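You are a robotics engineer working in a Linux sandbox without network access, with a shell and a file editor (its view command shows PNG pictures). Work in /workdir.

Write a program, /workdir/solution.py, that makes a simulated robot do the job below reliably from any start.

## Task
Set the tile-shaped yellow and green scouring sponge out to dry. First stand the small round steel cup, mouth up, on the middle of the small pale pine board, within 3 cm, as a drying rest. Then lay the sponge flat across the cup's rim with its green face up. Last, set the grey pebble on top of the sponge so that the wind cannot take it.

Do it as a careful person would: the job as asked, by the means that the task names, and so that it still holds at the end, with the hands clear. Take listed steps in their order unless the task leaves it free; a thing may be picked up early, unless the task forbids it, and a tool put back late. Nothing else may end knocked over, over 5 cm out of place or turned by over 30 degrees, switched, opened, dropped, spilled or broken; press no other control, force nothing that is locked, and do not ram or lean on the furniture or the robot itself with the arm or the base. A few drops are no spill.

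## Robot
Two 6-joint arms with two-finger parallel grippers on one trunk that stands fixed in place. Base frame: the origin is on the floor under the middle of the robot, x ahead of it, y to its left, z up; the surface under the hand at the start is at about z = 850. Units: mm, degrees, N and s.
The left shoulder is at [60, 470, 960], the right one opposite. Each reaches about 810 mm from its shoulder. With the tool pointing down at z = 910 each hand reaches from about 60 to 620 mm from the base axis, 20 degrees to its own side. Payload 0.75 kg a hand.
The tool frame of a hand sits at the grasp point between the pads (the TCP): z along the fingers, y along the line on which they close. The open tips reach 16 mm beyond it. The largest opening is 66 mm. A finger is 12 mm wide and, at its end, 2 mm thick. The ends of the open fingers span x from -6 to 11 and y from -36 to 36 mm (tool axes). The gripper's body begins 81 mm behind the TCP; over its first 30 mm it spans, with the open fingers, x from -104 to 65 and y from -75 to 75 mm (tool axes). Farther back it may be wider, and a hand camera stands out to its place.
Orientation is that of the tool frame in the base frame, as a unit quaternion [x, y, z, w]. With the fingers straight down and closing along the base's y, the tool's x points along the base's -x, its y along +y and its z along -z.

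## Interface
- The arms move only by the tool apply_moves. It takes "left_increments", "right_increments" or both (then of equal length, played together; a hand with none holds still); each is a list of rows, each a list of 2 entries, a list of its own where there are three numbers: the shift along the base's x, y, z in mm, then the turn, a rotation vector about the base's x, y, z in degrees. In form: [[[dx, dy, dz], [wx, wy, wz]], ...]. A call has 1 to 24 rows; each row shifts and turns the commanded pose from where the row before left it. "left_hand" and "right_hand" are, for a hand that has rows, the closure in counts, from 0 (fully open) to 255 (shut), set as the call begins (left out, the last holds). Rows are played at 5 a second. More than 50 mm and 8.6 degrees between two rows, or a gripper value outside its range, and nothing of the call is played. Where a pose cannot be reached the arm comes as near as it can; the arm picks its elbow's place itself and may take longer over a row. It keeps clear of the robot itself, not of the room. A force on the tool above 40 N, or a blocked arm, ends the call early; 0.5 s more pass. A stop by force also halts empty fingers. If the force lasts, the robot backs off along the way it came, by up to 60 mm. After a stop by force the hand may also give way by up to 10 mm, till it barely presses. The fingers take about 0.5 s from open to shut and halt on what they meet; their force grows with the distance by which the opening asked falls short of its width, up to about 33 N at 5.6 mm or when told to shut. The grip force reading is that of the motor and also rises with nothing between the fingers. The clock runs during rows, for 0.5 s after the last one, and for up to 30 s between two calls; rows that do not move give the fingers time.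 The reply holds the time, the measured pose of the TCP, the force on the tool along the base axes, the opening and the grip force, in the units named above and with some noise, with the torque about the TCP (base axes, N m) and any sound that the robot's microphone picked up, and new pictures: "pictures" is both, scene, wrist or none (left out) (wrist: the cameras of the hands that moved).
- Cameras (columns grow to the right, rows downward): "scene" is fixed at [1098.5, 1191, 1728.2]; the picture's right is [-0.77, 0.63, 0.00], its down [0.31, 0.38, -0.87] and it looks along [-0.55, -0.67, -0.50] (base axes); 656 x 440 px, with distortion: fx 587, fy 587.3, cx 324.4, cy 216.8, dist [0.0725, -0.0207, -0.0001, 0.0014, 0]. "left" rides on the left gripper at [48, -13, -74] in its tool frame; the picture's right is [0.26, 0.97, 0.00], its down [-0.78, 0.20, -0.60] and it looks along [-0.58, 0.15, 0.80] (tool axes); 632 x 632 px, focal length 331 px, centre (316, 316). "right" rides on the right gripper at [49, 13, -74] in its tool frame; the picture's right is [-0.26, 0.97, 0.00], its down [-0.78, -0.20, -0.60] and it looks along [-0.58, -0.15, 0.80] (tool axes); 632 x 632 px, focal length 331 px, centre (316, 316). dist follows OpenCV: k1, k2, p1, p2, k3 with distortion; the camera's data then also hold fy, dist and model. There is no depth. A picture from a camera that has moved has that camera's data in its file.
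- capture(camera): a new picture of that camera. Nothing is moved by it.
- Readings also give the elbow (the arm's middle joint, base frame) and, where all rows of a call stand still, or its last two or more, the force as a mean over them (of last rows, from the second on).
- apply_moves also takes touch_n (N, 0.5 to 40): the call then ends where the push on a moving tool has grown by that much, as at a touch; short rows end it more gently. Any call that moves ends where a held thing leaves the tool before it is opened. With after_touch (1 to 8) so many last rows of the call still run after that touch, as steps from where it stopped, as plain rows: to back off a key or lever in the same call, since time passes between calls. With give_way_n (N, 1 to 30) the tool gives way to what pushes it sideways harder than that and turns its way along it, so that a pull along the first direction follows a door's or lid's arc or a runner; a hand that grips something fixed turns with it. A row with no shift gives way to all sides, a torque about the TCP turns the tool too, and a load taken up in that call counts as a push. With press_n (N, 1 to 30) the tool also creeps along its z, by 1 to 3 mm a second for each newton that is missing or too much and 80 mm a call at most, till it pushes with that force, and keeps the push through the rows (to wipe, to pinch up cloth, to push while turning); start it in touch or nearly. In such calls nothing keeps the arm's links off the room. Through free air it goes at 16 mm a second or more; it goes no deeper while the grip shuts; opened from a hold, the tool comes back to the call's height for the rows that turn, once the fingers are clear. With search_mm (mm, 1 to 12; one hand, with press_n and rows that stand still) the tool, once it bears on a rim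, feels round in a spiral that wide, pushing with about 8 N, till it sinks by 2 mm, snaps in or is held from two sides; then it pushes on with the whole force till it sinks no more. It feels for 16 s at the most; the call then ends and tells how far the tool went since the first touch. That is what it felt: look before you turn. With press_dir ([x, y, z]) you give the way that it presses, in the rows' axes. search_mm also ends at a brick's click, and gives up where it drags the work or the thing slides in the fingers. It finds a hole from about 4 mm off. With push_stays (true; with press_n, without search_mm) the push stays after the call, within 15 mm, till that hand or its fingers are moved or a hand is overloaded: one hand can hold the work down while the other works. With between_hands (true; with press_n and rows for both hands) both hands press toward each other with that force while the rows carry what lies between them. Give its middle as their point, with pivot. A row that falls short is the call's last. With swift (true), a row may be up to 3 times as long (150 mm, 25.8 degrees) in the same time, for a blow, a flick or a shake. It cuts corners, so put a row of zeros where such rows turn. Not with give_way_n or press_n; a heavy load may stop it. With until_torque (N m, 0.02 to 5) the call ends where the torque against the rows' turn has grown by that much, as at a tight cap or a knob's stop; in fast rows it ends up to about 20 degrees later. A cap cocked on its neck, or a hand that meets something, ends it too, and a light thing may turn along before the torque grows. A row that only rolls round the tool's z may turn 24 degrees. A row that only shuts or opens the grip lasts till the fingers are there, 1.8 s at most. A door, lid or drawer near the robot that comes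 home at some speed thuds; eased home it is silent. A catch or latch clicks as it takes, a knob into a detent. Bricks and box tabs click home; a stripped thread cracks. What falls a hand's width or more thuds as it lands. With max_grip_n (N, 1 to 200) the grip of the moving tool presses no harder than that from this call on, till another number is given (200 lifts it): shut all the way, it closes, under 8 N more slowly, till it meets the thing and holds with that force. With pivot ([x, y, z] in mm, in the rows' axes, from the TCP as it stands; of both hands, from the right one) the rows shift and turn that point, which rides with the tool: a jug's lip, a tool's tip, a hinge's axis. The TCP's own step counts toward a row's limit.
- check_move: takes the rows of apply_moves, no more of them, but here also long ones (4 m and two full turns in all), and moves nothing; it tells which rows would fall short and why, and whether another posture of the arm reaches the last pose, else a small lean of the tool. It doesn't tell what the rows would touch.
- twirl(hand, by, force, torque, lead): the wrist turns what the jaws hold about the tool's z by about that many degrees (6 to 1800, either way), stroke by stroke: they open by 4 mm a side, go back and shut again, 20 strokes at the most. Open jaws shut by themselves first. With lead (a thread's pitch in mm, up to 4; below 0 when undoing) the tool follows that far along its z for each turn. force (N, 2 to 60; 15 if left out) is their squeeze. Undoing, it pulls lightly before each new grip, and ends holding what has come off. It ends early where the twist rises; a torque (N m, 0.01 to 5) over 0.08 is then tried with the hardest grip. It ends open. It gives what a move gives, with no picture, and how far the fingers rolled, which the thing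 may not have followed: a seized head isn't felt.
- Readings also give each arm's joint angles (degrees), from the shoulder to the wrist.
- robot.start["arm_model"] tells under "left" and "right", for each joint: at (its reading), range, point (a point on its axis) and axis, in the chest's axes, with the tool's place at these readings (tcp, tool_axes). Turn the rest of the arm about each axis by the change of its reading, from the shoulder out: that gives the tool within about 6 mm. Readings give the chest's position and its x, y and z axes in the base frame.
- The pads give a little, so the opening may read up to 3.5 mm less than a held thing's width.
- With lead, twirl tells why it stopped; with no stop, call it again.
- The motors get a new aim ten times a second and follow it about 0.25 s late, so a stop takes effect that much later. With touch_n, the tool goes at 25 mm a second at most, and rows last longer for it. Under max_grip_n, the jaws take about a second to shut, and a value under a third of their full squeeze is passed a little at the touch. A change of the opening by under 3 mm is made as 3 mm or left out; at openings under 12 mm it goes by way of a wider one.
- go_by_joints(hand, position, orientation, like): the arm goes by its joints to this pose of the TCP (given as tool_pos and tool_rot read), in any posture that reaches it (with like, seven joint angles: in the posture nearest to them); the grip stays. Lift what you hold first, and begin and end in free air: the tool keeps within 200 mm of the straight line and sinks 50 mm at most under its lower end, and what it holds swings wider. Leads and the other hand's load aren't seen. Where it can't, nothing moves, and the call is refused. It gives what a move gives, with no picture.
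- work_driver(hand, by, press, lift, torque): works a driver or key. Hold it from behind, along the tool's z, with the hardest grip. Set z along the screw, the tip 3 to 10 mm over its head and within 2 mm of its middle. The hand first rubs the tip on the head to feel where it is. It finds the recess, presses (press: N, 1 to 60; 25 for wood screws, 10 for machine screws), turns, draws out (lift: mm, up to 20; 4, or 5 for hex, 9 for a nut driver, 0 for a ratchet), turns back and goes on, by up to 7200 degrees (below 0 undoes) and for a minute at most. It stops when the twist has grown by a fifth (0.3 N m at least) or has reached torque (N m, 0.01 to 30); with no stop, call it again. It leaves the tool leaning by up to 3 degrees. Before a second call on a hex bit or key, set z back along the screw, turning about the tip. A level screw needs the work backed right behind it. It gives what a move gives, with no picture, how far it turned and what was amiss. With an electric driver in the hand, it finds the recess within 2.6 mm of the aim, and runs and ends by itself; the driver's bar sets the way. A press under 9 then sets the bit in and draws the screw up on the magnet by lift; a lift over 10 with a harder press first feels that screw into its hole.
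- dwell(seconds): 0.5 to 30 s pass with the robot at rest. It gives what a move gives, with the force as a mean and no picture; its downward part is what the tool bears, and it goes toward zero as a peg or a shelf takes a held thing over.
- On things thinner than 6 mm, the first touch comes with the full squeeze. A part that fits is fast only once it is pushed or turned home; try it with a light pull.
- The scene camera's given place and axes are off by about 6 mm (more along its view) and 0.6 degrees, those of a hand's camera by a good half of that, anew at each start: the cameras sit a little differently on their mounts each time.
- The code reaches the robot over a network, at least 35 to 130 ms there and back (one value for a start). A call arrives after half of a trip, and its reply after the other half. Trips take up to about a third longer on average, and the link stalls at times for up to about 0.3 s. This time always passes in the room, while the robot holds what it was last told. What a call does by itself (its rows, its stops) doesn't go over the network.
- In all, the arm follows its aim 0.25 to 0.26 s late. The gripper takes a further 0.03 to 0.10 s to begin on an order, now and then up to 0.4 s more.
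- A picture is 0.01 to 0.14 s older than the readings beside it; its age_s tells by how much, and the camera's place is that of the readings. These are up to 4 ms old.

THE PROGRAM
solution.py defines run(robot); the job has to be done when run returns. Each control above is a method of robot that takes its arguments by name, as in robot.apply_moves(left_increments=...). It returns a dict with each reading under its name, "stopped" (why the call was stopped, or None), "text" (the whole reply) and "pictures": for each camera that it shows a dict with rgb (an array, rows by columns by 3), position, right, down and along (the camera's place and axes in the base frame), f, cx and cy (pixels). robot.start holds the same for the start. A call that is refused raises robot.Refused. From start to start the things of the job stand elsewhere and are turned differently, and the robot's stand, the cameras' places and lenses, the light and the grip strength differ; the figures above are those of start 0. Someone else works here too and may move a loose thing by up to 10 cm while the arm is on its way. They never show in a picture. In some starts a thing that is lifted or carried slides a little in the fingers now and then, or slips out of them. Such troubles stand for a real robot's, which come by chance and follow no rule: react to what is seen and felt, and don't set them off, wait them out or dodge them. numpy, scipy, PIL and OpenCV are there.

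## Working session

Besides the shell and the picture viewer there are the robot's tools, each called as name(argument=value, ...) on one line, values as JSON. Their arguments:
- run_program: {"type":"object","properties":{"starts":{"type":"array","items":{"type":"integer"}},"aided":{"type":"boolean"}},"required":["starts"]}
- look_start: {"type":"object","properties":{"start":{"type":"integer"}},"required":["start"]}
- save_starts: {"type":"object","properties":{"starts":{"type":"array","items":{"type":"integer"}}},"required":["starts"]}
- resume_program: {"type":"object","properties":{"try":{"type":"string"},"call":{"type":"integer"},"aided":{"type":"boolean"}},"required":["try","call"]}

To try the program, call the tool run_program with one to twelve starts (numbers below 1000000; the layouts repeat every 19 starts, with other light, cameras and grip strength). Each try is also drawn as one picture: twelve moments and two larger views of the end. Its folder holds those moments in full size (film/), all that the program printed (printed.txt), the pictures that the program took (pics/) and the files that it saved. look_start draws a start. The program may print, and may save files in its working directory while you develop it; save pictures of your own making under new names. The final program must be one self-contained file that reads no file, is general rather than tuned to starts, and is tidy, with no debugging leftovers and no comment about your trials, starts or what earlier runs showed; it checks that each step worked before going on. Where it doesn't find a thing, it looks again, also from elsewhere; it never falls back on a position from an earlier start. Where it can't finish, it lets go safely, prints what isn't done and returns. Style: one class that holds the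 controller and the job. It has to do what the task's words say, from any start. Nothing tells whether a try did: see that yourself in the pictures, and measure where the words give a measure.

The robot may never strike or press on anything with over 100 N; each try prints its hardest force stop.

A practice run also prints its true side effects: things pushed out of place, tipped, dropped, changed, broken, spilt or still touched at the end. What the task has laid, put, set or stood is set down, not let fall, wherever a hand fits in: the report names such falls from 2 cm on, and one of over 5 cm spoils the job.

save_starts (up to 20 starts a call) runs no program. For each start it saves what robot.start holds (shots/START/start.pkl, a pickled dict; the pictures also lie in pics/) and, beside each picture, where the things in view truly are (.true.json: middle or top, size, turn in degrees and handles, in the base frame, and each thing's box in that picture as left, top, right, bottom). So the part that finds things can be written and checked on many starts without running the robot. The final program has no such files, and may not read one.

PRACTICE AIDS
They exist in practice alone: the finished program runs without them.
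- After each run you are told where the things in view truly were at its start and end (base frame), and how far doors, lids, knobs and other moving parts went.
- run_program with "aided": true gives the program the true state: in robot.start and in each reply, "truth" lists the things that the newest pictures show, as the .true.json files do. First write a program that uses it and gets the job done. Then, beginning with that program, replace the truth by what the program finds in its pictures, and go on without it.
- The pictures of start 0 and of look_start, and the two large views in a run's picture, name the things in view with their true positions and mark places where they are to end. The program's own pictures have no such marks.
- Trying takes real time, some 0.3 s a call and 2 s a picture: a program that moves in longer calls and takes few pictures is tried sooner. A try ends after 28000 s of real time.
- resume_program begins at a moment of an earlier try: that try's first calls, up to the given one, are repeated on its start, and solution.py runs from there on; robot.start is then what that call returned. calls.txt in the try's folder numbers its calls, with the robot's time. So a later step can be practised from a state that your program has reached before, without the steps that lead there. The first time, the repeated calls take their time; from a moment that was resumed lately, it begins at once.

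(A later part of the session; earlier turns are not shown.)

```bash
cd /workdir && ls && wc -l vis.py job.py devtail.py && cat vis.py
```

```text
a1.py
a2.py
a3.py
a4.py
a4.txt
a5.py
a6.py
a7.py
a8.py
a9.py
aided1.py
brief.sh
crops.py
devbase.py
devtail.py
e1.py
e2.py
ex2.py
job.py
job_v1.py
kin.py
lib.py
mis.py
mont.py
pick.py
pics
runs
shots
show.py
solution.py
start0
summ.py
t1.pkl
t1.py
t2.py
t3.py
t4.py
t5.py
t6.py
t7.py
tp.pkl
truepose.py
vis.py
  389 vis.py
  712 job.py
   73 devtail.py
 1174 total
"""Stand the steel cup on the pine board, lay the sponge across it and weigh it down with the pebble.

Lengths are in mm and angles in degrees, in the base frame unless a name says otherwise.
"""
from functools import cache
from itertools import product
from types import SimpleNamespace

import cv2
import numpy as np
from scipy.ndimage import gaussian_filter1d, maximum_filter, minimum_filter1d
from scipy.optimize import least_squares
from scipy.spatial.transform import Rotation

UP = np.array([0.0, 0.0, 1.0])
TABLE_Z = 850.0
WORK_AREA = ((240.0, 800.0), (-520.0, 460.0))

BOARD = np.array([260.0, 190.0, 15.0])
SPONGE = np.array([90.0, 60.0, 30.0])
GREEN_LAYER = 7.7
RIM_RADIUS = 35.0
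PEBBLE_AXES = np.array([29.5, 24.5, 17.8])

# A thing's place is the middle of the cup's rim, of the sponge's green face, or of the pebble.
PLACE_HEIGHT = {"cup": 31.0, "sponge": 30.0, "pebble": 17.5}


# ---------------------------------------------------------------- geometry

def unit(vectors):
    return vectors / (np.linalg.norm(vectors, axis=-1, keepdims=True) + 1e-9)


def turn(rotvec):
    return Rotation.from_rotvec(rotvec, degrees=True).as_matrix()


def rotvec_of(matrix):
    return Rotation.from_matrix(matrix).as_rotvec(degrees=True)


def way(heading):
    return np.array([np.cos(np.radians(heading)), np.sin(np.radians(heading)), 0.0])


def heading_of(vector):
    return np.degrees(np.arctan2(vector[1], vector[0]))


def apart(a, b):
    """Distance in plan."""
    return np.linalg.norm((a - b)[..., :2], axis=-1)


def grid(xs, ys, zs):
    return np.stack(np.meshgrid(xs, ys, zs, indexing="ij"), -1).astype(float)


def solve(misfit, start, doubts, tolerance):
    """Least squares that discounts misfits beyond the tolerance, and keeps each change near zero by its doubt."""
    def residuals(change):
        off = misfit(change)
        return np.r_[np.sign(off) * tolerance * np.sqrt(np.log1p((off / tolerance) ** 2)), change / doubts]
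    return least_squares(residuals, start, max_nfev=25)


def thing(place, axes=np.eye(3), score=0.0):
    """A thing's pose: its place, and as columns its long, short and upward axes."""
    return SimpleNamespace(place=np.array(place, float), axes=axes, score=score)


# ---------------------------------------------------------------- pictures

def make_view(picture, place=None, axes=None):
    """A picture with its camera and its colours as brightness, redness and yellowness."""
    red, green, blue = np.log(cv2.GaussianBlur(picture["rgb"].astype(np.float32), (0, 0), 0.7) + 12).transpose(2, 0, 1)
    return SimpleNamespace(
        colour=np.dstack([(red + green + blue) / 3, red - green, green - blue]),
        free=np.ones(red.shape, np.float32),
        place=np.array(picture["position"], float) if place is None else place,
        axes=np.array([picture["right"], picture["down"], picture["along"]], float) if axes is None else axes,
        focal=np.array([picture["f"], picture.get("fy", picture["f"])], float),
        centre=np.array([picture["cx"], picture["cy"]], float),
        dist=np.array(picture.get("dist", np.zeros(5)), float))


def project(view, points):
    local = (points - view.place) @ view.axes.T
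    x, y = np.moveaxis(local[..., :2] / np.maximum(local[..., 2:], 1.0), -1, 0)
    if np.any(view.dist):
        k1, k2, p1, p2, k3 = view.dist
        r2 = np.minimum(x * x + y * y, 1.5)
        radial = 1 + r2 * (k1 + r2 * (k2 + r2 * k3))
        x, y = (x * radial + 2 * p1 * x * y + p2 * (r2 + 2 * x * x),
                y * radial + 2 * p2 * x * y + p1 * (r2 + 2 * y * y))
    return np.stack([x, y], -1) * view.focal + view.centre


def sample(image, pixels):
    """The image's values between its pixels; zero outside."""
    count, channels = pixels.size // 2, image.shape[2:]
    block = np.resize(np.clip(pixels, -9, 9999).astype(np.float32), (count // 1024 + 1, 1024, 2))
    values = cv2.remap(image, block, None, cv2.INTER_LINEAR)
    return values.reshape(-1, *channels)[:count].reshape(*pixels.shape[:-1], *channels)


def pixels_per_mm(view, place):
    return view.focal[0] / max((place - view.place) @ view.axes[2], 40.0)


def loop_normals(loop):
    """Unit normals of closed curves, pointing outward."""
    along = np.roll(loop, -1, -2) - np.roll(loop, 1, -2)
    normals = unit(np.stack([along[..., 1], -along[..., 0]], -1))
    outward = (normals * (loop - loop.mean(-2, keepdims=True))).sum((-1, -2), keepdims=True)
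    return normals * np.sign(outward)


def hide(view, points, margin):
    """Mark the part of the picture that a convex body covers."""
    hull = cv2.convexHull(np.clip(project(view, points), -3000, 3000).astype(np.int32))
    cv2.fillConvexPoly(view.free, hull, 0.0)
    cv2.polylines(view.free, [hull], True, 0.0, 2 * margin)


# ---------------------------------------------------------------- the board

def find_board(view):
    """Match the board's outline against the wood-coloured part of the work area."""
    cell, border = 3.0, 24.0
    cells = grid(np.arange(*WORK_AREA[0], cell), np.arange(*WORK_AREA[1], cell), [TABLE_Z + BOARD[2] / 2])[:, :, 0]
    bright, redness, yellowness = sample(view.colour, project(view, cells)).transpose(2, 0, 1)
    yellow = (yellowness > 0.17) & (bright > 4.5) & (redness > -0.05)
    if yellow.mean() < 0.03:
        return None
    hue = cv2.GaussianBlur(redness - 0.15 * yellowness, (0, 0), 1.0)
    hue -= np.percentile(hue[yellow], 20)
    wood = (np.clip((hue - 0.01) / 0.02, 0, 1) * (hue < 0.17) * yellow).astype(np.float32)
    span = np.arange(-64, 65) * cell
    offsets = grid(span, span, [0])[:, :, 0]
    best = thing(np.zeros(3), score=0.4)
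    for yaw in range(0, 180, 2):
        axes = turn(UP * yaw)
        beyond = (np.abs(offsets @ axes) - BOARD / 2)[..., :2].max(-1)
        inside, edge, outside = beyond < 0, (beyond < 0) & (beyond > -border), (beyond > 0) & (beyond < border)
        kernel = (inside / inside.sum() + edge / edge.sum()) / 2 - outside / outside.sum()
        scores = cv2.filter2D(wood, -1, kernel.astype(np.float32), borderType=cv2.BORDER_CONSTANT)
        if scores.max() > best.score:
            best = thing(cells[np.unravel_index(scores.argmax(), scores.shape)] + UP * BOARD[2] / 2, axes, scores.max())
    return best if best.place.any() else None


# ---------------------------------------------------------------- the cup and the pebble

def outline(kind, places, axes, eye, count):
    """Points on the cup's rim, or on the pebble's outline as seen from the eye."""
    angles = np.linspace(0, 2 * np.pi, count, endpoint=False)[:, None]
    places = places[..., None, :]
    if kind == "cup":
        return places + RIM_RADIUS * (np.cos(angles) * axes[:, 0] + np.sin(angles) * axes[:, 1])
    shape = axes * PEBBLE_AXES
    to_eye = (eye - places) @ np.linalg.inv(shape).T
    near = 1 / np.maximum((to_eye ** 2).sum(-1, keepdims=True), 1.5)
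    across = unit(np.cross(to_eye, [0.01, 0.0, 1.0]))
    circle = np.cos(angles) * across + np.sin(angles) * np.cross(unit(to_eye), across)
    return places + (to_eye * near + circle * np.sqrt(1 - near)) @ shape.T


def edge_field(view, blur):
    """Edge direction (as a doubled angle) times a strength that levels off at one."""
    smooth = cv2.GaussianBlur(view.colour * np.float32([0.6, 1.5, 1.2]), (0, 0), blur)
    dy, dx = (g * blur for g in np.gradient(smooth, axis=(0, 1)))
    energy = (dx * dx + dy * dy).sum(2)
    weight = view.free / (energy + 0.035 ** 2)
    return np.dstack([(dx * dx - dy * dy).sum(2) * weight, 2 * (dx * dy).sum(2) * weight, view.free]).astype(np.float32)


def round_scores(view, field, kind, places, axes):
    """How much each place looks like the thing: an edge all round, bare steel or stone within, colour without."""
    loop = project(view, outline(kind, places, axes, view.place, 32))
    nx, ny = np.moveaxis(loop_normals(loop), -1, 0)
    cos2, sin2, free = np.moveaxis(sample(field, loop), -1, 0)
    edge = (cos2 * (nx * nx - ny * ny) + sin2 * 2 * nx * ny).sum(-1) / np.maximum(free.sum(-1), 22)

    def rings(*scales):
        middle = loop.mean(-2, keepdims=True)
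        pixels = np.concatenate([middle + scale * (loop[..., ::2, :] - middle) for scale in scales], -2)
        return sample(view.colour, pixels), sample(view.free, pixels) > 0.99

    def share(mask, seen):
        return (mask & seen).sum(-1) / np.maximum(seen.sum(-1), 0.5 * seen.shape[-1])

    (within, seen), (without, seen_without) = rings(0.4, 0.75), rings(1.3)
    bright, redness, yellowness = np.moveaxis(within, -1, 0)
    typical = np.median(within, -2, keepdims=True)
    coloured = share(np.abs(without - typical)[..., 1:].max(-1) > 0.12, seen_without)
    grey = (np.abs(redness - 0.02) < 0.16) & (yellowness < 0.2)
    if kind == "cup":
        bare = share(grey & (yellowness > -0.35), seen) * np.minimum(1, 0.3 + 2 * share(bright < 4.6, seen))
    else:
        even = (np.abs(within - typical) < [0.55, 0.07, 0.08]).all(-1)
        bare = share(grey & even & (yellowness > -0.08), seen) ** 2 * np.clip((typical[..., 0, 0] - 4.1) / 0.6, 0, 1)
    return edge * bare * np.minimum(1, 0.3 + 2 * coloured)


def round_candidates(view, kind, places):
    """Separate matches for the cup or the pebble on a grid of places, the best first."""
    field = edge_field(view, max(0.6, 2.0 * pixels_per_mm(view, places.reshape(-1, 3).mean(0))))
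    turns = [turn(UP * yaw) for yaw in (range(0, 180, 20) if kind == "pebble" else [0])]
    scores = np.array([round_scores(view, field, kind, row, turns[0]) for row in places])
    peaks = np.argwhere((scores == maximum_filter(scores, 11)) & (scores > 0.08))
    steps = np.arange(-6, 6.1, 1.5)
    found = []
    for peak in sorted(map(tuple, peaks), key=lambda peak: -scores[peak])[:12]:
        near = places[peak] + grid(steps, steps, [0]).reshape(-1, 3)
        close = np.array([round_scores(view, field, kind, near, axes) for axes in turns])
        which_turn, which_place = np.unravel_index(close.argmax(), close.shape)
        found.append(thing(near[which_place], turns[which_turn], close.max()))
    return sorted(found, key=lambda each: -each.score)


def edge_points(view, loop, reach, blur, weights, inner=None):
    """The clearest colour edge across each point of a closed curve, and whether there is one.

    With an inner colour, edges count less once the way from within has left that colour.
    """
    normals = loop_normals(loop)
    step = max(0.25, blur / 3)
    offsets = np.arange(-reach - 3 * blur, reach + 3 * blur, step)
    pixels = loop[:, None] + normals[:, None] * offsets[:, None]
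    colours = sample(view.colour, pixels) * weights
    change = gaussian_filter1d(colours, blur / step, axis=1, order=1, mode="nearest")
    strength = np.linalg.norm(change, axis=2) * blur / step
    clear = minimum_filter1d(sample(view.free, pixels), int(4 * blur / step) | 1, axis=1) > 0.99
    strength *= clear * np.exp(-0.5 * (offsets / reach) ** 2) * (np.abs(offsets) <= reach)
    if inner is not None:
        strayed = np.maximum.accumulate(np.linalg.norm(colours - inner * weights, axis=2), axis=1)
        strength /= 1 + (np.roll(strayed, int((2 * blur + 1) / step), axis=1) / 0.3) ** 4
    best, each = strength.argmax(1), np.arange(len(loop))
    return pixels[each, best], normals, (strength[each, best] > 0.012) & clear[:, len(offsets) // 2]


def fit_round(view, kind, guess, height_doubt, turn_doubt):
    """Fit the cup's rim or the pebble's outline from a near guess; the score is the share that fits."""
    scale = pixels_per_mm(view, guess.place)
    is_cup = kind == "cup"
    weights = np.float32([0.6 if is_cup else 0.3, 1.5, 1.5])
    doubts = np.array([40, 40, height_doubt, *([turn_doubt, turn_doubt, 1] if is_cup else [2, 2, 6 * turn_doubt])])

    def loop_at(change):
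        return project(view, outline(kind, guess.place + change[:3], turn(change[3:]) @ guess.axes, view.place, 72))

    def misfit(change):
        return ((loop_at(change) - points) * normals).sum(1)[good] / max(scale, 0.6)

    change = np.zeros(6)
    for reach in (6, 5, 4, 3, 2.5) if is_cup else (7, 6, 5, 5):
        loop = loop_at(change)
        inner = None if is_cup else np.median(sample(view.colour, (loop + loop.mean(0)) / 2), 0)
        points, normals, good = edge_points(view, loop, max(1.5, reach * scale), max(0.6, 0.6 * scale), weights, inner)
        change = solve(misfit, change, doubts / (2 if is_cup else 4), reach / 3).x
    score = (np.abs(misfit(change)) < (1.3 if is_cup else 2.5)).sum() / len(good)
    return thing(guess.place + change[:3], turn(change[3:]) @ guess.axes, score)


# ---------------------------------------------------------------- the sponge

def sponge_corners(sponge, depth):
    """The corners of the sponge's upper part, down to that depth."""
    corners = np.array(list(product([-0.5, 0.5], [-0.5, 0.5], [0, -1]))) * [*SPONGE[:2], depth]
    return sponge.place + corners @ sponge.axes.T


def hull_distance(corners, pixels):
    """How far each pixel lies outside the hull of the corners."""
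    hull = corners[cv2.convexHull(corners.astype(np.float32), returnPoints=False)[:, 0]]
    return ((pixels[:, None] - hull) * side_normals(hull)).sum(2).max(1)


def side_normals(hull):
    sides = np.roll(hull, -1, 0) - hull
    return unit(np.c_[sides[:, 1], -sides[:, 0]])


def on_plane(view, pixel, height):
    """The point at that height that a pixel shows, or None above the horizon."""
    ideal = cv2.undistortPoints(((pixel - view.centre) / view.focal).reshape(1, 1, 2), np.eye(3), view.dist)
    ray = np.r_[ideal.ravel(), 1] @ view.axes
    return view.place + ray * (height - view.place[2]) / ray[2] if ray[2] < -0.05 else None


def green_mask(view):
    _, redness, yellowness = view.colour.transpose(2, 0, 1)
    green = ((redness < -0.2) & (yellowness > 0.02) & (view.free > 0)).astype(np.uint8)
    return cv2.morphologyEx(green, cv2.MORPH_OPEN, np.ones((3, 3)))


def green_patches(view):
    patches = cv2.findContours(green_mask(view), cv2.RETR_EXTERNAL, cv2.CHAIN_APPROX_NONE)[0]
    return [patch[:, 0].astype(np.float32) for patch in patches if len(patch) > 30]


def sponge_candidates(view, height, height_doubt, turn_doubt):
    """Poses of the sponge that explain the picture's green patches, the best first."""
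    found = []
    for patch in green_patches(view):
        place = on_plane(view, patch.mean(0), height)
        if place is None or not in_work_area(place):
            continue
        corners = project(view, sponge_corners(thing(place), GREEN_LAYER)).astype(np.float32)
        if 0.25 < cv2.contourArea(patch) / cv2.contourArea(cv2.convexHull(corners)) < 3:
            guesses = [thing(place, turn(UP * yaw)) for yaw in range(0, 180, 30)]
            found.append(fit_sponge(view, [patch], guesses, height_doubt, turn_doubt))
    return sorted(found, key=lambda each: -each.score)


def follow_sponge(view, guess, height_doubt, turn_doubt):
    """Fit the sponge from a near guess."""
    corners = project(view, sponge_corners(guess, GREEN_LAYER))
    near = [patch for patch in green_patches(view) if hull_distance(corners, patch).min() < 0]
    return fit_sponge(view, near, [guess], height_doubt, turn_doubt)


def fit_sponge(view, patches, guesses, height_doubt, turn_doubt):
    """Fit the green layer's silhouette to the patches' borders; the score is the share that fits."""
    scale = pixels_per_mm(view, guesses[0].place)
    points = np.zeros((0, 2))
    for patch in patches:
        loop = gaussian_filter1d(patch, min(2.0, scale), axis=0, mode="wrap")[::max(1, len(patch) // 120)]
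        edge, _, good = edge_points(view, loop, 2.5, 0.7, np.float32([0.5, 1.5, 0.5]))
        points = np.vstack([points, edge[good]])
    if len(points) < 20:
        return thing(guesses[0].place)
    doubts = np.array([60, 60, height_doubt, turn_doubt, turn_doubt, 200])

    def changed(guess, change):
        return thing(guess.place + change[:3], turn(change[3:]) @ guess.axes)

    def misfit_for(guess):
        return lambda change: hull_distance(project(view, sponge_corners(changed(guess, change), GREEN_LAYER)), points) / scale

    rough, guess = min(((solve(misfit_for(guess), np.zeros(6), doubts / 3, 3), guess) for guess in guesses),
                       key=lambda each: each[0].cost)
    misfit = misfit_for(guess)
    change = solve(misfit, solve(misfit, rough.x, doubts, 1).x, doubts, 0.4).x
    found = changed(guess, change)
    inside = project(view, found.place + grid(np.linspace(-0.4, 0.4, 9), np.linspace(-0.4, 0.4, 7), [0]) * SPONGE @ found.axes.T)
    filled = sample(green_mask(view), inside).sum() / max(sample(view.free, inside).sum(), 10)
    found.score = (np.abs(misfit(change)) < 0.8 + 1.5 / scale).mean() * min(1, filled)
    return found


def in_work_area(place):
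    return all(low < value < high for value, (low, high) in zip(place, WORK_AREA))


# ---------------------------------------------------------------- the fingers in a hand's picture

def finger_points(opening, side):
    """Corners of a finger in the tool frame: three at the tip, then those farther back."""
    corners = np.array([[7.9, 0, 16], [-1.7, 0, 16], [7.9, 3, 16], [-25.5, 6.5, -50], [15.3, 17.8, -20],
                        [21, 28, -45], [-25, 50, -55], [22, 0, -58]])
    return (corners + [0, opening / 2 - 0.14, 0]) * [1, side, 1]


def mount_shift(view, opening):
    """How far a hand's camera truly sits from its given place, from the edges of the open fingers.

    The view is in the tool frame.
    """
    points, tangents = [], []
    for side, (first, last, count) in product((-1, 1), ((0, 1, 6), (1, 3, 16), (4, 2, 12))):
        a, b = finger_points(opening, side)[[first, last]]
        points += list(a + (b - a) * np.linspace(0.12, 0.9, count)[:, None])
        tangents += [unit(b - a) * side] * count
    points, bright = np.array(points), np.ascontiguousarray(view.colour[..., 0])
    along = unit(project(view, points + tangents) - project(view, points))
    outward = np.c_[-along[:, 1], along[:, 0]]
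    shift = np.zeros(3)
    for step, reach, limit in ((1.0, 3.0, 0.4), (0.2, 1.0, 0.8)):
        span = np.arange(-12, 13) * step
        shifts = shift + grid(span, span, span).reshape(-1, 3)
        pixels = project(view, points - shifts[:, None])
        linear = np.exp(bright - 4.5) if step < 1 else bright
        contrast = sample(linear, pixels + reach * outward) - sample(linear, pixels - reach * outward)
        scores = (np.clip(contrast, -0.3, limit) if step == 1 else np.sign(contrast) * np.abs(contrast) ** limit).mean(1)
        shift = shifts[scores.argmax()]
    return shift
```

```bash
cd /workdir && cat job.py
```

```text
# ---------------------------------------------------------------- grips and their cost

STACK = ["cup", "sponge", "pebble"]
STEPS = ["the cup does not stand on the board's middle", "the sponge does not lie across the cup",
         "the pebble does not lie on the sponge"]
OFF_CENTRE = {"cup": 18.0, "sponge": 15.0, "pebble": 20.0}
LEVEL = 14.0
ROUNDS = 14

HANDS = ("left", "right")
UPPER_ARM, FOREARM, WRIST_TO_TCP = 306.0, 300.0, 200.0
WRIST_REACH = 590.0
PARK = {"left": np.array([300.0, 520.0, 1070.0]), "right": np.array([300.0, -520.0, 1070.0])}
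DETOUR_COST = 25.0

FULL_OPENING = 66.0
CUP_OPENING = 46.0
GRIP_FORCE = {"cup": 25.0, "sponge": 7.0, "pebble": 25.0}
HELD_WIDTH = {"cup": (0.4, 16.0), "sponge": (25.0, 58.0), "pebble": (30.0, 62.0)}
TIP_HEIGHT = {"cup": 7.0, "sponge": 10.0, "pebble": 6.0}
RADIUS = {"cup": 37.0, "sponge": 52.0, "pebble": 30.0}
THICKNESS = {"cup": 31.0, "sponge": 30.0, "pebble": 35.0}
BEST_TILT = {"cup": 20.0, "sponge": 32.0, "pebble": 15.0}

# Points on the underside of the fingers and of the gripper's body, in the tool frame.
GRIPPER = np.vstack([grid([-6, 11], [-36, 36], [16]).reshape(-1, 3),
                     grid([-14, 16], [-51, 51], [-20]).reshape(-1, 3),
                     grid([-25, 25], [-66, 66], [-50]).reshape(-1, 3),
                     grid([-104, -60, -20, 25, 65], [-75, -38, 0, 38, 75], [-81]).reshape(-1, 3),
                     grid([65], [-75, -38, 0, 38, 75], [-111, -150]).reshape(-1, 3)])


def tool_axes(heading, tilt):
    """The tool leaning from straight down toward the heading, its fingers closing across that heading."""
    side, along = way(heading + 90), way(heading) * np.sin(np.radians(tilt)) - UP * np.cos(np.radians(tilt))
    return np.c_[np.cross(side, along), side, along]


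def tilting(normal):
    """The least turn that takes the vertical to the normal."""
    return turn(unit(np.cross(UP, normal)) * slant(normal))


def slant(normal):
    return np.degrees(np.arccos(np.clip(normal[2], -1, 1)))


def nearest_turn(heading, wanted):
    """The heading or its opposite, whichever is nearer to the wanted one."""
    return wanted + (heading - wanted + 90) % 180 - 90


def grip_pose(kind, target, heading, tilt, side):
    """Where the tool takes a thing: the cup by its wall on one side, the others across their width."""
    axes = tool_axes(heading, tilt)
    up = TIP_HEIGHT[kind] - axes[2] @ [8, 0, 16] - PLACE_HEIGHT[kind]
    ahead = {"cup": -0.08 * tilt, "sponge": -22.0, "pebble": 3 - up * np.tan(np.radians(tilt))}[kind]
    offset = way(heading) * ahead + way(heading + 90) * side * (RIM_RADIUS - 2.5) + UP * up
    lean = tilting(target.axes[:, 2])
    return target.place + lean @ offset, lean @ axes


def posture_cost(shoulder, tcp, axes):
    """How awkward a pose is for the arm: stretched, with a straight or turned-over wrist, or twisted."""
    to_wrist = tcp - WRIST_TO_TCP * axes[:, 2] - shoulder
    reach, bearing = np.linalg.norm(to_wrist), heading_of(to_wrist)
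    twist = abs((heading_of(axes[:, 1]) - 90 - bearing + 180) % 360 - 180)
    if reach > WRIST_REACH or twist > 130:
        return np.inf
    pitch = np.arcsin(to_wrist[2] / reach) - np.arccos((FOREARM ** 2 + reach ** 2 - UPPER_ARM ** 2) / (2 * FOREARM * reach))
    bend = np.degrees(np.arccos(np.clip(axes[:, 2] @ (way(bearing) * np.cos(pitch) + UP * np.sin(pitch)), -1, 1)))
    under = axes[:, 2] @ (way(bearing) * np.sin(pitch) - UP * np.cos(pitch))
    return max(0, reach - 570) / 5 + max(0, 25 - bend) * 0.6 + max(0, -under) * 60 + (twist / 45) ** 2


def beyond_board(board, points):
    """How far points lie outside the board in plan; negative within it."""
    return (np.abs((points - board.place) @ board.axes) - BOARD / 2)[..., :2].max(-1)


# ---------------------------------------------------------------- the controller and the job

class SpongeDrying:
    """Looks, plans, carries and checks until cup, sponge and pebble are stacked on the board.

    The arm's readings are some degrees and millimetres off, so every grip and every placing is aimed
    from the picture of the hand that makes it. A step that goes wrong raises RuntimeError, after which
    the hands clear away and the job goes on from what is then seen.
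    """

    def __init__(self, robot):
        self.robot = robot
        self.now = dict(robot.start)
        chest = np.array(self.now["chest position"])
        self.shoulder = {hand: chest + self.now["arm_model"][hand]["point"][1] for hand in HANDS}
        self.lag = {hand: np.zeros(3) for hand in HANDS}
        self.lean = {hand: np.eye(3) for hand in HANDS}
        self.camera = {hand: self.camera_in_tool(hand, robot.start["pictures"][hand]) for hand in HANDS}
        self.scene = None
        self.scene_shift = np.zeros(3)
        self.board = None
        self.known = {}
        self.held = None
        self.rest = None

    # ------------------------------------------------------------ moving

    def tcp(self, hand):
        return np.array(self.now[hand + "_tool_pos"], float)

    def width(self, hand):
        return self.now[hand + "_grip_width"]

    def read_axes(self, hand):
        return Rotation.from_quat(self.now[hand + "_tool_rot"]).as_matrix()

    def swivel(self, hand):
        return turn(UP * heading_of(self.tcp(hand) - WRIST_TO_TCP * self.read_axes(hand)[:, 2] - self.shoulder[hand]))

    def axes(self, hand):
        """The tool's axes, corrected by the lean that the pictures have shown."""
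        swivel = self.swivel(hand)
        return swivel @ self.lean[hand] @ swivel.T @ self.read_axes(hand)

    def play(self, hand, rows, **options):
        """Play rows, watching for stops and for the loss of the load; tell whether all were played."""
        for first in range(0, len(rows), 24):
            self.now.update(self.robot.apply_moves(**{hand + "_increments": rows[first:first + 24]}, **options))
            stop = self.now["stopped"]
            if stop:
                self.lag[hand] = np.zeros(3)
            if self.held and not self.grips(self.held.hand, self.held.kind):
                kind, place = self.held.kind, self.held_pose().place
                self.known[kind], self.held = thing(np.r_[place[:2], self.support_height(place) + PLACE_HEIGHT[kind]]), None
                raise RuntimeError(f"the {kind} slipped out of the fingers")
            if stop and "left the tool" not in stop:
                raise RuntimeError(f"the {hand} hand was {stop}")
            if stop:
                return False
        return True

    def shift(self, hand, shift, rotvec=np.zeros(3)):
        """Shift and turn the tool's aim, easing in and out, and keep count of how far the tool trails it."""
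        pace, spin = (14, 3.5) if self.held else (30, 5.5)
        progress = np.linspace(0, 1, 2 + int(max(np.linalg.norm(shift) / pace, np.linalg.norm(rotvec) / spin)))
        shares = np.r_[np.diff(progress ** 2 * (3 - 2 * progress)), 0]
        before = self.tcp(hand)
        if self.play(hand, [[(shift * share).tolist(), (rotvec * share).tolist()] for share in shares]):
            self.lag[hand] = self.lag[hand] + shift - (self.tcp(hand) - before)

    def step(self, hand, place, axes=None):
        """One move by what is missing between the measured pose and the wanted one."""
        rotvec = np.zeros(3) if axes is None else rotvec_of(axes @ self.axes(hand).T)
        self.shift(hand, place - self.tcp(hand), rotvec)
        if np.linalg.norm(self.lag[hand]) > 55:
            self.shift(hand, -self.lag[hand])
            self.lag[hand] = np.zeros(3)
            raise RuntimeError(f"the {hand} hand does not get where it is sent")

    def reach(self, hand, place, axes, across=6.0, high=8.0):
        """Step until the tool is within the tolerances, in plan and in height."""
        for _ in range(5):
            missing = place - self.tcp(hand)
            askew = np.linalg.norm(rotvec_of(axes @ self.axes(hand).T))
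            if np.linalg.norm(missing[:2]) < across and abs(missing[2]) < high and askew < max(1.5, across):
                return
            if abs(missing[2]) < high:
                missing[2] = 0
            self.step(hand, self.tcp(hand) + missing, axes)

    def rise(self, hand, height):
        """Go straight up to at least about that height."""
        start = self.tcp(hand)
        for _ in range(4):
            if self.tcp(hand)[2] > height - 4:
                return
            slack = np.clip(12 - self.lag[hand][2], 0, 20)
            self.step(hand, np.r_[start[:2], height + slack])

    def travel(self, hand, place, axes):
        """Take the empty hand to a pose, clear of the things on the way."""
        clear = max([TABLE_Z + 40] + [each.place[2] + 20 for each in self.known.values()]) + 35
        self.rise(hand, min(clear, place[2]))
        if apart(place, self.tcp(hand)) > 120:
            self.step(hand, np.r_[place[:2], max(place[2], clear) + 15], axes)
        self.reach(hand, place, axes, 10, 12)

    def lower(self, hand, place, axes, feel=0.0):
        """Sink to a place in ever shorter steps, correcting sideways; with `feel`, that much farther or until it bears."""
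        stalled = 0.0
        for _ in range(24):
            height = self.tcp(hand)[2]
            left = height - place[2] + feel
            if left < 1.2:
                return
            drop = min(left, max(4.0, 0.45 * (height - place[2])))
            slack = np.clip((self.lag[hand][2] - 5) / 2, 0, 8)
            self.step(hand, np.r_[place[:2], height - drop - slack], axes)
            short = drop - (height - self.tcp(hand)[2])
            pressing = short > 0.55 * drop and self.lag[hand][2] < -6 and height < place[2] + 14
            stalled = stalled + short if pressing else 0.0
            if stalled > (5 if feel else 10) or self.lag[hand][2] < -34:
                self.shift(hand, UP * max(stalled, 5))
                return

    def set_fingers(self, hand, opening, force=200):
        """Send the fingers to an opening and wait until they have come to rest."""
        count = int(round(255 * (1 - opening / FULL_OPENING)))
        for _ in range(5):
            before = self.width(hand)
            self.play(hand, [[[0, 0, 0], [0, 0, 0]]] * 4, max_grip_n=force, **{hand + "_hand": count})
            if min(abs(self.width(hand) - before), abs(self.width(hand) - opening)) < 1.5:
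                return

    def grips(self, hand, kind):
        return HELD_WIDTH[kind][0] < self.width(hand) < HELD_WIDTH[kind][1]

    def open_and_rise(self, hand):
        """Open the fingers, only partly if one may be in the cup, and draw them out upward."""
        self.set_fingers(hand, FULL_OPENING if self.width(hand) > 20 else 30)
        self.rise(hand, self.tcp(hand)[2] + 45)

    def park(self, *hands):
        for hand in hands:
            if np.linalg.norm(self.tcp(hand) - PARK[hand]) > 40:
                self.travel(hand, PARK[hand], tool_axes(0, 0))
            if self.width(hand) < FULL_OPENING - 2:
                self.set_fingers(hand, FULL_OPENING)

    # ------------------------------------------------------------ looking

    def camera_in_tool(self, hand, picture):
        axes = self.read_axes(hand)
        return SimpleNamespace(place=(picture["position"] - self.tcp(hand)) @ axes, shift=np.zeros(3),
                               axes=np.array([picture["right"], picture["down"], picture["along"]]) @ axes,
                               brightest=picture["rgb"], pictures=0)

    def capture(self, camera):
        return self.robot.capture(camera=camera)["pictures"][camera]

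    def hand_view(self, hand, as_read=False):
        """A new picture of the hand's camera, with the fingers masked out."""
        picture, camera = self.capture(hand), self.camera[hand]
        if self.width(hand) > FULL_OPENING - 0.5 and camera.pictures < 8:
            camera.brightest = np.maximum(camera.brightest, picture["rgb"])
            camera.pictures += 1
            camera.shift = mount_shift(make_view({**picture, "rgb": camera.brightest}, camera.place, camera.axes), FULL_OPENING)
        view = make_view(picture, camera.place + camera.shift, camera.axes)
        for side in (-1, 1):
            hide(view, finger_points(self.width(hand), side), 4)
        axes = self.read_axes(hand) if as_read else self.axes(hand)
        view.place, view.axes = self.tcp(hand) + axes @ view.place, view.axes @ axes.T
        return view

    def support_height(self, place):
        return TABLE_Z + BOARD[2] * (beyond_board(self.board, place) < 0)

    def cup_is_covered(self):
        return {"cup", "sponge"} <= self.known.keys() and apart(self.known["cup"].place, self.known["sponge"].place) < 55

    def search(self, view, kind, around, span, heights):
        """The best match for a thing in a hand's view, within the span of a place, or None."""
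        if kind == "sponge":
            found = [each for each in sponge_candidates(view, np.mean(heights), 25, 10) if each.score > 0.75]
        else:
            steps = np.arange(-span, span + 1, 3.0)
            guesses = round_candidates(view, kind, grid(steps + around[0], steps + around[1], heights))
            found = [fit_round(view, kind, guess, 20, 10) for guess in guesses[:2] if guess.score > 0.45]
            found = [each for each in found if each.score > 0.55]
        if kind == "pebble" and "cup" in self.known and not self.cup_is_covered():
            found = [each for each in found if apart(each.place, self.known["cup"].place) > 45]
        found = [each for each in found if apart(each.place, around) < 1.5 * span and in_work_area(each.place)
                 and min(heights) - 25 < each.place[2] < max(heights) + 25]
        return found[0] if found else None

    def follow(self, view, kind, guess):
        """A thing's pose from a near guess, or None if it is not there."""
        if kind == "sponge":
            found = follow_sponge(view, guess, 15, 10)
            return found if found.score > 0.7 and np.linalg.norm(found.place - guess.place) < 25 else None
        field = edge_field(view, 2.0 * pixels_per_mm(view, guess.place))
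        steps = np.arange(-14, 15, 2.0)
        places = guess.place + grid(steps, steps, [-6, 0, 6] if kind == "cup" else [0]).reshape(-1, 3)
        scores = round_scores(view, field, kind, places, guess.axes)
        if scores.max() < 0.25:
            return None
        found = fit_round(view, kind, thing(places[scores.argmax()], guess.axes), 10 if kind == "cup" else 5, 5)
        in_view = sample(view.free, project(view, outline(kind, found.place, found.axes, view.place, 32))).mean()
        return found if found.score > max(0.25, 0.5 * in_view) else None

    def find_again(self, view, kind, span):
        guess = self.known[kind]
        return self.follow(view, kind, guess) or self.search(view, kind, guess.place, span, guess.place[2] + np.arange(-24, 13, 12))

    def sight(self, view, hand, kind):
        """Find a known thing near where it was, and remember it."""
< truncated lines 299-416 >
...), (np.inf,))[0]:
                    cost += max(0, 25 - self.room_around(tcp + GRIPPER @ axes.T, ignore)) ** 2 / 10
                    options[hand, tilt, side] = min(options.get((hand, tilt, side), (np.inf,)), (cost, heading))
        return options

    def free_spots(self, kind):
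        """Places on the board and on the table between the things where a thing may be set down for a while."""
        edge = BOARD[:2] / 2 - 40
        on_board = self.board.place + grid(*(np.linspace(-each, each, 3) for each in edge), [0]).reshape(-1, 3) @ self.board.axes.T
        start = self.known[kind].place
        on_table = [np.r_[(start + (self.board.place - start) * share)[:2], TABLE_Z] for share in (0.3, 0.45, 0.6)]
        spots = [*on_board, *(spot for spot in on_table if beyond_board(self.board, spot) > RADIUS[kind] + 15)]
        taken = [(each.place, RADIUS[other]) for other, each in self.known.items() if other != kind]
        taken += [(self.board.place, RADIUS["cup"])] * (kind != "cup")
        return [spot for spot in spots if all(apart(spot, place) > RADIUS[kind] + radius + 12 for place, radius in taken)]

    def plan(self, kind, goal):
        """Choose hand and grip for taking a thing to its goal, or to a spot on the way if that is too awkward.

        Without a goal, the thing is only set aside.
        """
        def headings(yaw):
            offsets = {"cup": [], "sponge": [0], "pebble": [0, -15, 15, -30, 30]}[kind]
            return [(yaw + half + off, (off / 12) ** 2) for off in offsets for half in (0, 180)]

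        def join(takes, puts, spot):
            plans = [SimpleNamespace(cost=takes[key][0] + puts[key][0] + ((key[1] - BEST_TILT[kind]) / 10) ** 2,
                                     kind=kind, hand=key[0], tilt=key[1], side=key[2],
                                     take=takes[key][1], put=puts[key][1], spot=spot)
                     for key in takes.keys() & puts.keys()]
            return min(plans, key=lambda each: each.cost, default=SimpleNamespace(cost=np.inf))

        seen, stack = self.known[kind], STACK[:STACK.index(kind) + 1]
        lifted = lambda spot: thing(spot + UP * PLACE_HEIGHT[kind])
        below = [each for each in stack if each in self.known and apart(self.known[each].place, seen.place) < 40]
        takes = self.grip_options(kind, seen, headings(heading_of(seen.axes[:, 0])), below)
        puts = {} if goal is None else self.grip_options(kind, lifted(goal), None, stack)
        best = join(takes, puts, None)
        if best.cost > DETOUR_COST:
            for spot, yaw in product(self.free_spots(kind), [0] if kind == "cup" else range(-60, 91, 30)):
                there = self.grip_options(kind, lifted(spot), headings(yaw)[:2], [kind])
                plan = join(takes, there, spot)
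                plan.cost += 0 if goal is None else DETOUR_COST + join(there, puts, None).cost
                best = min(best, plan, key=lambda each: each.cost)
        if best.cost == np.inf:
            raise RuntimeError(f"no hand can carry the {kind}")
        return best

    # ------------------------------------------------------------ carrying

    def take(self, plan):
        """Come down on the thing, looking again on the way, and grip it."""
        hand, kind = plan.hand, plan.kind

        def pose():
            seen = self.known[kind]
            heading = nearest_turn(heading_of(seen.axes[:, 0]), plan.take) if kind == "sponge" else plan.take
            return grip_pose(kind, seen, heading, plan.tilt, plan.side)

        def look():
            self.sight(self.hand_view(hand), hand, kind)
            return pose()

        place, axes = pose()
        self.travel(hand, place + UP * 90 - way(plan.take) * 25, axes)
        place, axes = look()
        if kind == "cup":
            self.set_fingers(hand, CUP_OPENING)
        self.reach(hand, place + UP * 58, axes, 4, 8)
        place, axes = look()
        self.lower(hand, place + UP * 36, axes)
        for _ in range(4):
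            place, axes = look()
            off = place - self.tcp(hand)
            if abs(off @ axes[:, 1]) < (1.2 if kind == "sponge" else 3) and apart(place, self.tcp(hand)) < 5:
                break
            self.reach(hand, np.r_[place[:2], max(self.tcp(hand)[2] - 1, place[2] + 30)], axes, 1.2, 5)
        self.lower(hand, place, axes)
        if self.tcp(hand)[2] > place[2] + 8:
            raise RuntimeError(f"the fingers do not get round the {kind}")
        self.set_fingers(hand, 0, GRIP_FORCE[kind])
        if not self.grips(hand, kind):
            raise RuntimeError(f"the grip missed the {kind}")
        seen, axes = self.known.pop(kind), self.axes(hand)
        in_tool = (seen.place - self.tcp(hand)) @ axes
        in_tool[1] = (seen.place - place) @ axes[:, 1]
        self.held = SimpleNamespace(hand=hand, kind=kind, tilt=plan.tilt, place=in_tool, axes=axes.T @ seen.axes,
                                    origin=seen, origin_heading=heading_of(axes[:, 1]) - 90)

    def held_pose(self):
        axes = self.axes(self.held.hand)
        return thing(self.tcp(self.held.hand) + axes @ self.held.place, axes @ self.held.axes)

    def put_pose(self, spot, heading):
        """The tool's pose that has the held thing level on the spot."""
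        axes = tool_axes(heading, self.held.tilt)
        axes = tilting(axes @ self.held.axes[:, 2]).T @ axes
        return spot + UP * PLACE_HEIGHT[self.held.kind] - axes @ self.held.place, axes

    def carry(self, place, axes):
        """Lift the held thing just clear of all on its way, and take it to above a pose."""
        hand, kind = self.held.hand, self.held.kind
        start, first = self.tcp(hand), self.axes(hand)
        rotvec = rotvec_of(axes @ first.T)
        stages = 1 + int(max(apart(place, start) / 110, np.linalg.norm(rotvec) / 40))
        hang = start[2] - self.held_pose().place[2] + PLACE_HEIGHT[kind]
        body = np.vstack([GRIPPER, self.held.place + (grid([-1, 0, 1], [-1, 0, 1], [0]).reshape(-1, 3) * 0.8 * RADIUS[kind]
                                                      - UP * PLACE_HEIGHT[kind]) @ self.held.axes.T])

        def along(share, height):
            return np.r_[(start + (place - start) * share)[:2], height], turn(rotvec * share) @ first

        def clear_height(stage):
            poses = [along(share, 0) for share in np.linspace(stage, stage + 1, 6) / stages]
            points = np.vstack([tcp + body @ turned.T for tcp, turned in poses])
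            height = max(self.board.place[2] + hang, start[2] * (stage == 0), place[2] * (stage == stages - 1)) + 22
            while self.room_around(points + UP * height, []) < 22:
                height += 4
            return height

        for stage in range(stages):
            height = clear_height(stage)
            self.rise(hand, height)
            self.step(hand, *along((stage + 1) / stages, max(height, self.tcp(hand)[2] - 8)))

    def view_past_held(self):
        view, held = self.hand_view(self.held.hand), self.held_pose()
        if self.held.kind == "sponge":
            hide(view, sponge_corners(held, SPONGE[2]), 12)
        else:
            hide(view, outline("pebble", held.place, held.axes, view.place, 24), 14)
        return view

    def sight_below(self, kind, heading):
        """Take the load to where it hides little of the thing that it is to lie on, and find that thing."""
        hand, view = self.held.hand, self.view_past_held()
        ring = np.array([way(angle) for angle in range(0, 360, 10)]) * RADIUS[kind]
        offsets = [way(heading) * ahead + UP * up for ahead in range(-30, 41, 5) for up in range(35, 86, 10)]
        for _ in range(3):
            believed = self.known[kind].place
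            place, axes = self.put_pose(believed, heading)

            def cost(offset):
                in_view = sample(view.free, project(view, believed + ring + self.tcp(hand) - place - offset)).mean()
                return np.linalg.norm(offset) - 200 * in_view + 3 * posture_cost(self.shoulder[hand], place + offset, axes)

            self.reach(hand, place + min(offsets, key=cost), axes, 5, 6)
            view = self.view_past_held()
            if np.linalg.norm(self.sight(view, hand, kind).place - believed) < 10:
                break
        return self.known[kind].place

    def put(self, spot, heading, onto=None):
        """Set the held thing down on a spot, or on another thing as the hand sees it, and let go.

        On another thing it is not pressed home, so that the fingertips stay clear of that thing as they open.
        """
        hand = self.held.hand
        self.carry(*self.put_pose(spot + UP * 10 * bool(onto), heading))
        place, axes = self.put_pose(self.sight_below(onto, heading) + UP * 2.5 if onto else spot, heading)
        self.reach(hand, np.r_[place[:2], max(self.tcp(hand)[2], place[2] + 22)], axes, 4, 25)
        self.lower(hand, place, axes, feel=0 if onto else 16)
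        if self.tcp(hand)[2] > place[2] + 18:
            raise RuntimeError(f"something is in the {self.held.kind}'s way")
        self.let_go()

    def let_go(self):
        hand, kind = self.held.hand, self.held.kind
        self.known[kind], self.held = self.held_pose(), None
        self.open_and_rise(hand)

    def bring(self, kind, aside=False):
        """Find a thing and carry it to its place in the stack, to a spot on the way there, or aside."""
        onto = None if kind == "cup" else STACK[STACK.index(kind) - 1]

        def goal():
            return None if aside else self.known[onto].place if onto else self.board.place

        looker = self.locate(kind, kind in self.known and self.plan(kind, goal()).hand)
        if kind == "cup" and not self.tie_scene(self.known[kind], 35):
            self.survey()
            self.tie_scene(self.known[kind], 60)
        plan = self.plan(kind, goal())
        if plan.hand != looker and not self.look_for(plan.hand, kind, self.known[kind].place):
            raise RuntimeError(f"the {plan.hand} hand does not see the {kind}")
        self.take(plan)
        if kind == "cup":
            self.tie_scene(self.held.origin, 25)
        if plan.spot is None:
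            self.put(goal(), plan.put, onto)
        else:
            self.put(plan.spot, plan.put)

    def recover(self):
        """After a mishap: put a load back, or failing that down where it is, and free the fingers."""
        def put_back():
            if self.held:
                self.put(self.held.origin.place - UP * PLACE_HEIGHT[self.held.kind], self.held.origin_heading)

        def put_down():
            if self.held:
                hand, place = self.held.hand, self.held_pose().place
                gap = place[2] - PLACE_HEIGHT[self.held.kind] - self.support_height(place)
                self.lower(hand, self.tcp(hand) - UP * gap, self.axes(hand), feel=10)

        def free_fingers():
            if self.held:
                self.let_go()
            for hand in HANDS:
                if self.tcp(hand)[2] < TABLE_Z + 120:
                    self.open_and_rise(hand)

        for remedy in (put_back, put_down, free_fingers):
            try:
                remedy()
            except (RuntimeError, self.robot.Refused) as trouble:
                print("While clearing up:", trouble)

    # ------------------------------------------------------------ the job

    def look_at_stack(self):
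        """Sightings of the things at the board's middle, always by one hand and as it reads, so that they compare."""
        near = [kind for kind in STACK if kind in self.known and apart(self.known[kind].place, self.board.place) < 80]
        seen = {}
        for aside in (0, 45):
            missing = [kind for kind in near if kind not in seen and not (kind == "cup" and "sponge" in seen and self.cup_is_covered())]
            if not missing:
                break
            hand = self.nearer_hand(self.board.place)
            bearing = heading_of(self.board.place - self.shoulder[hand])
            self.go_over(hand, self.board.place + UP * 45 + way(bearing + 90) * aside)
            view = self.hand_view(hand, as_read=True)
            for kind in reversed(near):
                if kind in missing and not (kind == "cup" and "sponge" in seen and self.cup_is_covered()):
                    found = self.find_again(view, kind, 45)
                    if found:
                        seen[kind] = self.known[kind] = found
                if kind == "pebble" and kind in seen:
                    hide(view, outline(kind, seen[kind].place, seen[kind].axes, view.place, 24), 8)
        return seen

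    def count_steps(self):
        """Look at everything anew, and tell how many of the three steps hold."""
        def rests_on(kind, upper, lower):
            level = slant(upper.axes[:, 2]) < LEVEL
            at_height = kind == "cup" or abs(upper.place[2] - lower.place[2] - PLACE_HEIGHT[kind]) < 15
            return level and at_height and apart(upper.place, lower.place) < OFF_CENTRE[kind]

        seen = self.look_at_stack()
        self.survey()
        cup, sponge, pebble = (seen.get(kind) for kind in STACK)
        if cup:
            self.rest = cup if self.tie_scene(cup, 60) else None
        elif not (sponge and self.cup_is_covered()):
            self.rest = None
        for kind in STACK:
            if kind not in seen and not (kind == "cup" and self.cup_is_covered() and sponge):
                for best in self.scene_candidates(kind)[:1]:
                    self.known[kind] = best
        if not (self.rest and rests_on("cup", self.rest, self.board)):
            return 0
        if cup:
            return 1
        if not rests_on("sponge", sponge, self.rest):
            return 0
        return 3 if pebble and rests_on("pebble", pebble, sponge) else 2

    def do_step(self, step):
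        """Bring the step's thing, unless a later one has to be cleared out of its way first."""
        kind = STACK[step]
        for other in reversed(STACK[step + 1:]):
            if other not in self.known:
                continue
            place = self.known[other].place
            on_it = kind in self.known and apart(place, self.known[kind].place) < 55
            if on_it or apart(place, self.board.place) < RADIUS[kind] + RADIUS[other]:
                return self.bring(other, aside=True)
        return self.bring(kind)

    def run(self):
        done = 0
        for rounds_left in range(ROUNDS, -1, -1):
            try:
                done = self.count_steps()
                if done == len(STACK):
                    print("Done: the cup stands on the board, the sponge lies across it and the pebble on top.")
                    return
                if rounds_left:
                    self.do_step(done)
            except (RuntimeError, self.robot.Refused) as trouble:
                print("Mishap:", trouble)
                self.recover()
        print("Not done:", "; ".join(STEPS[done:]))


def run(robot):
    SpongeDrying(robot).run()
```

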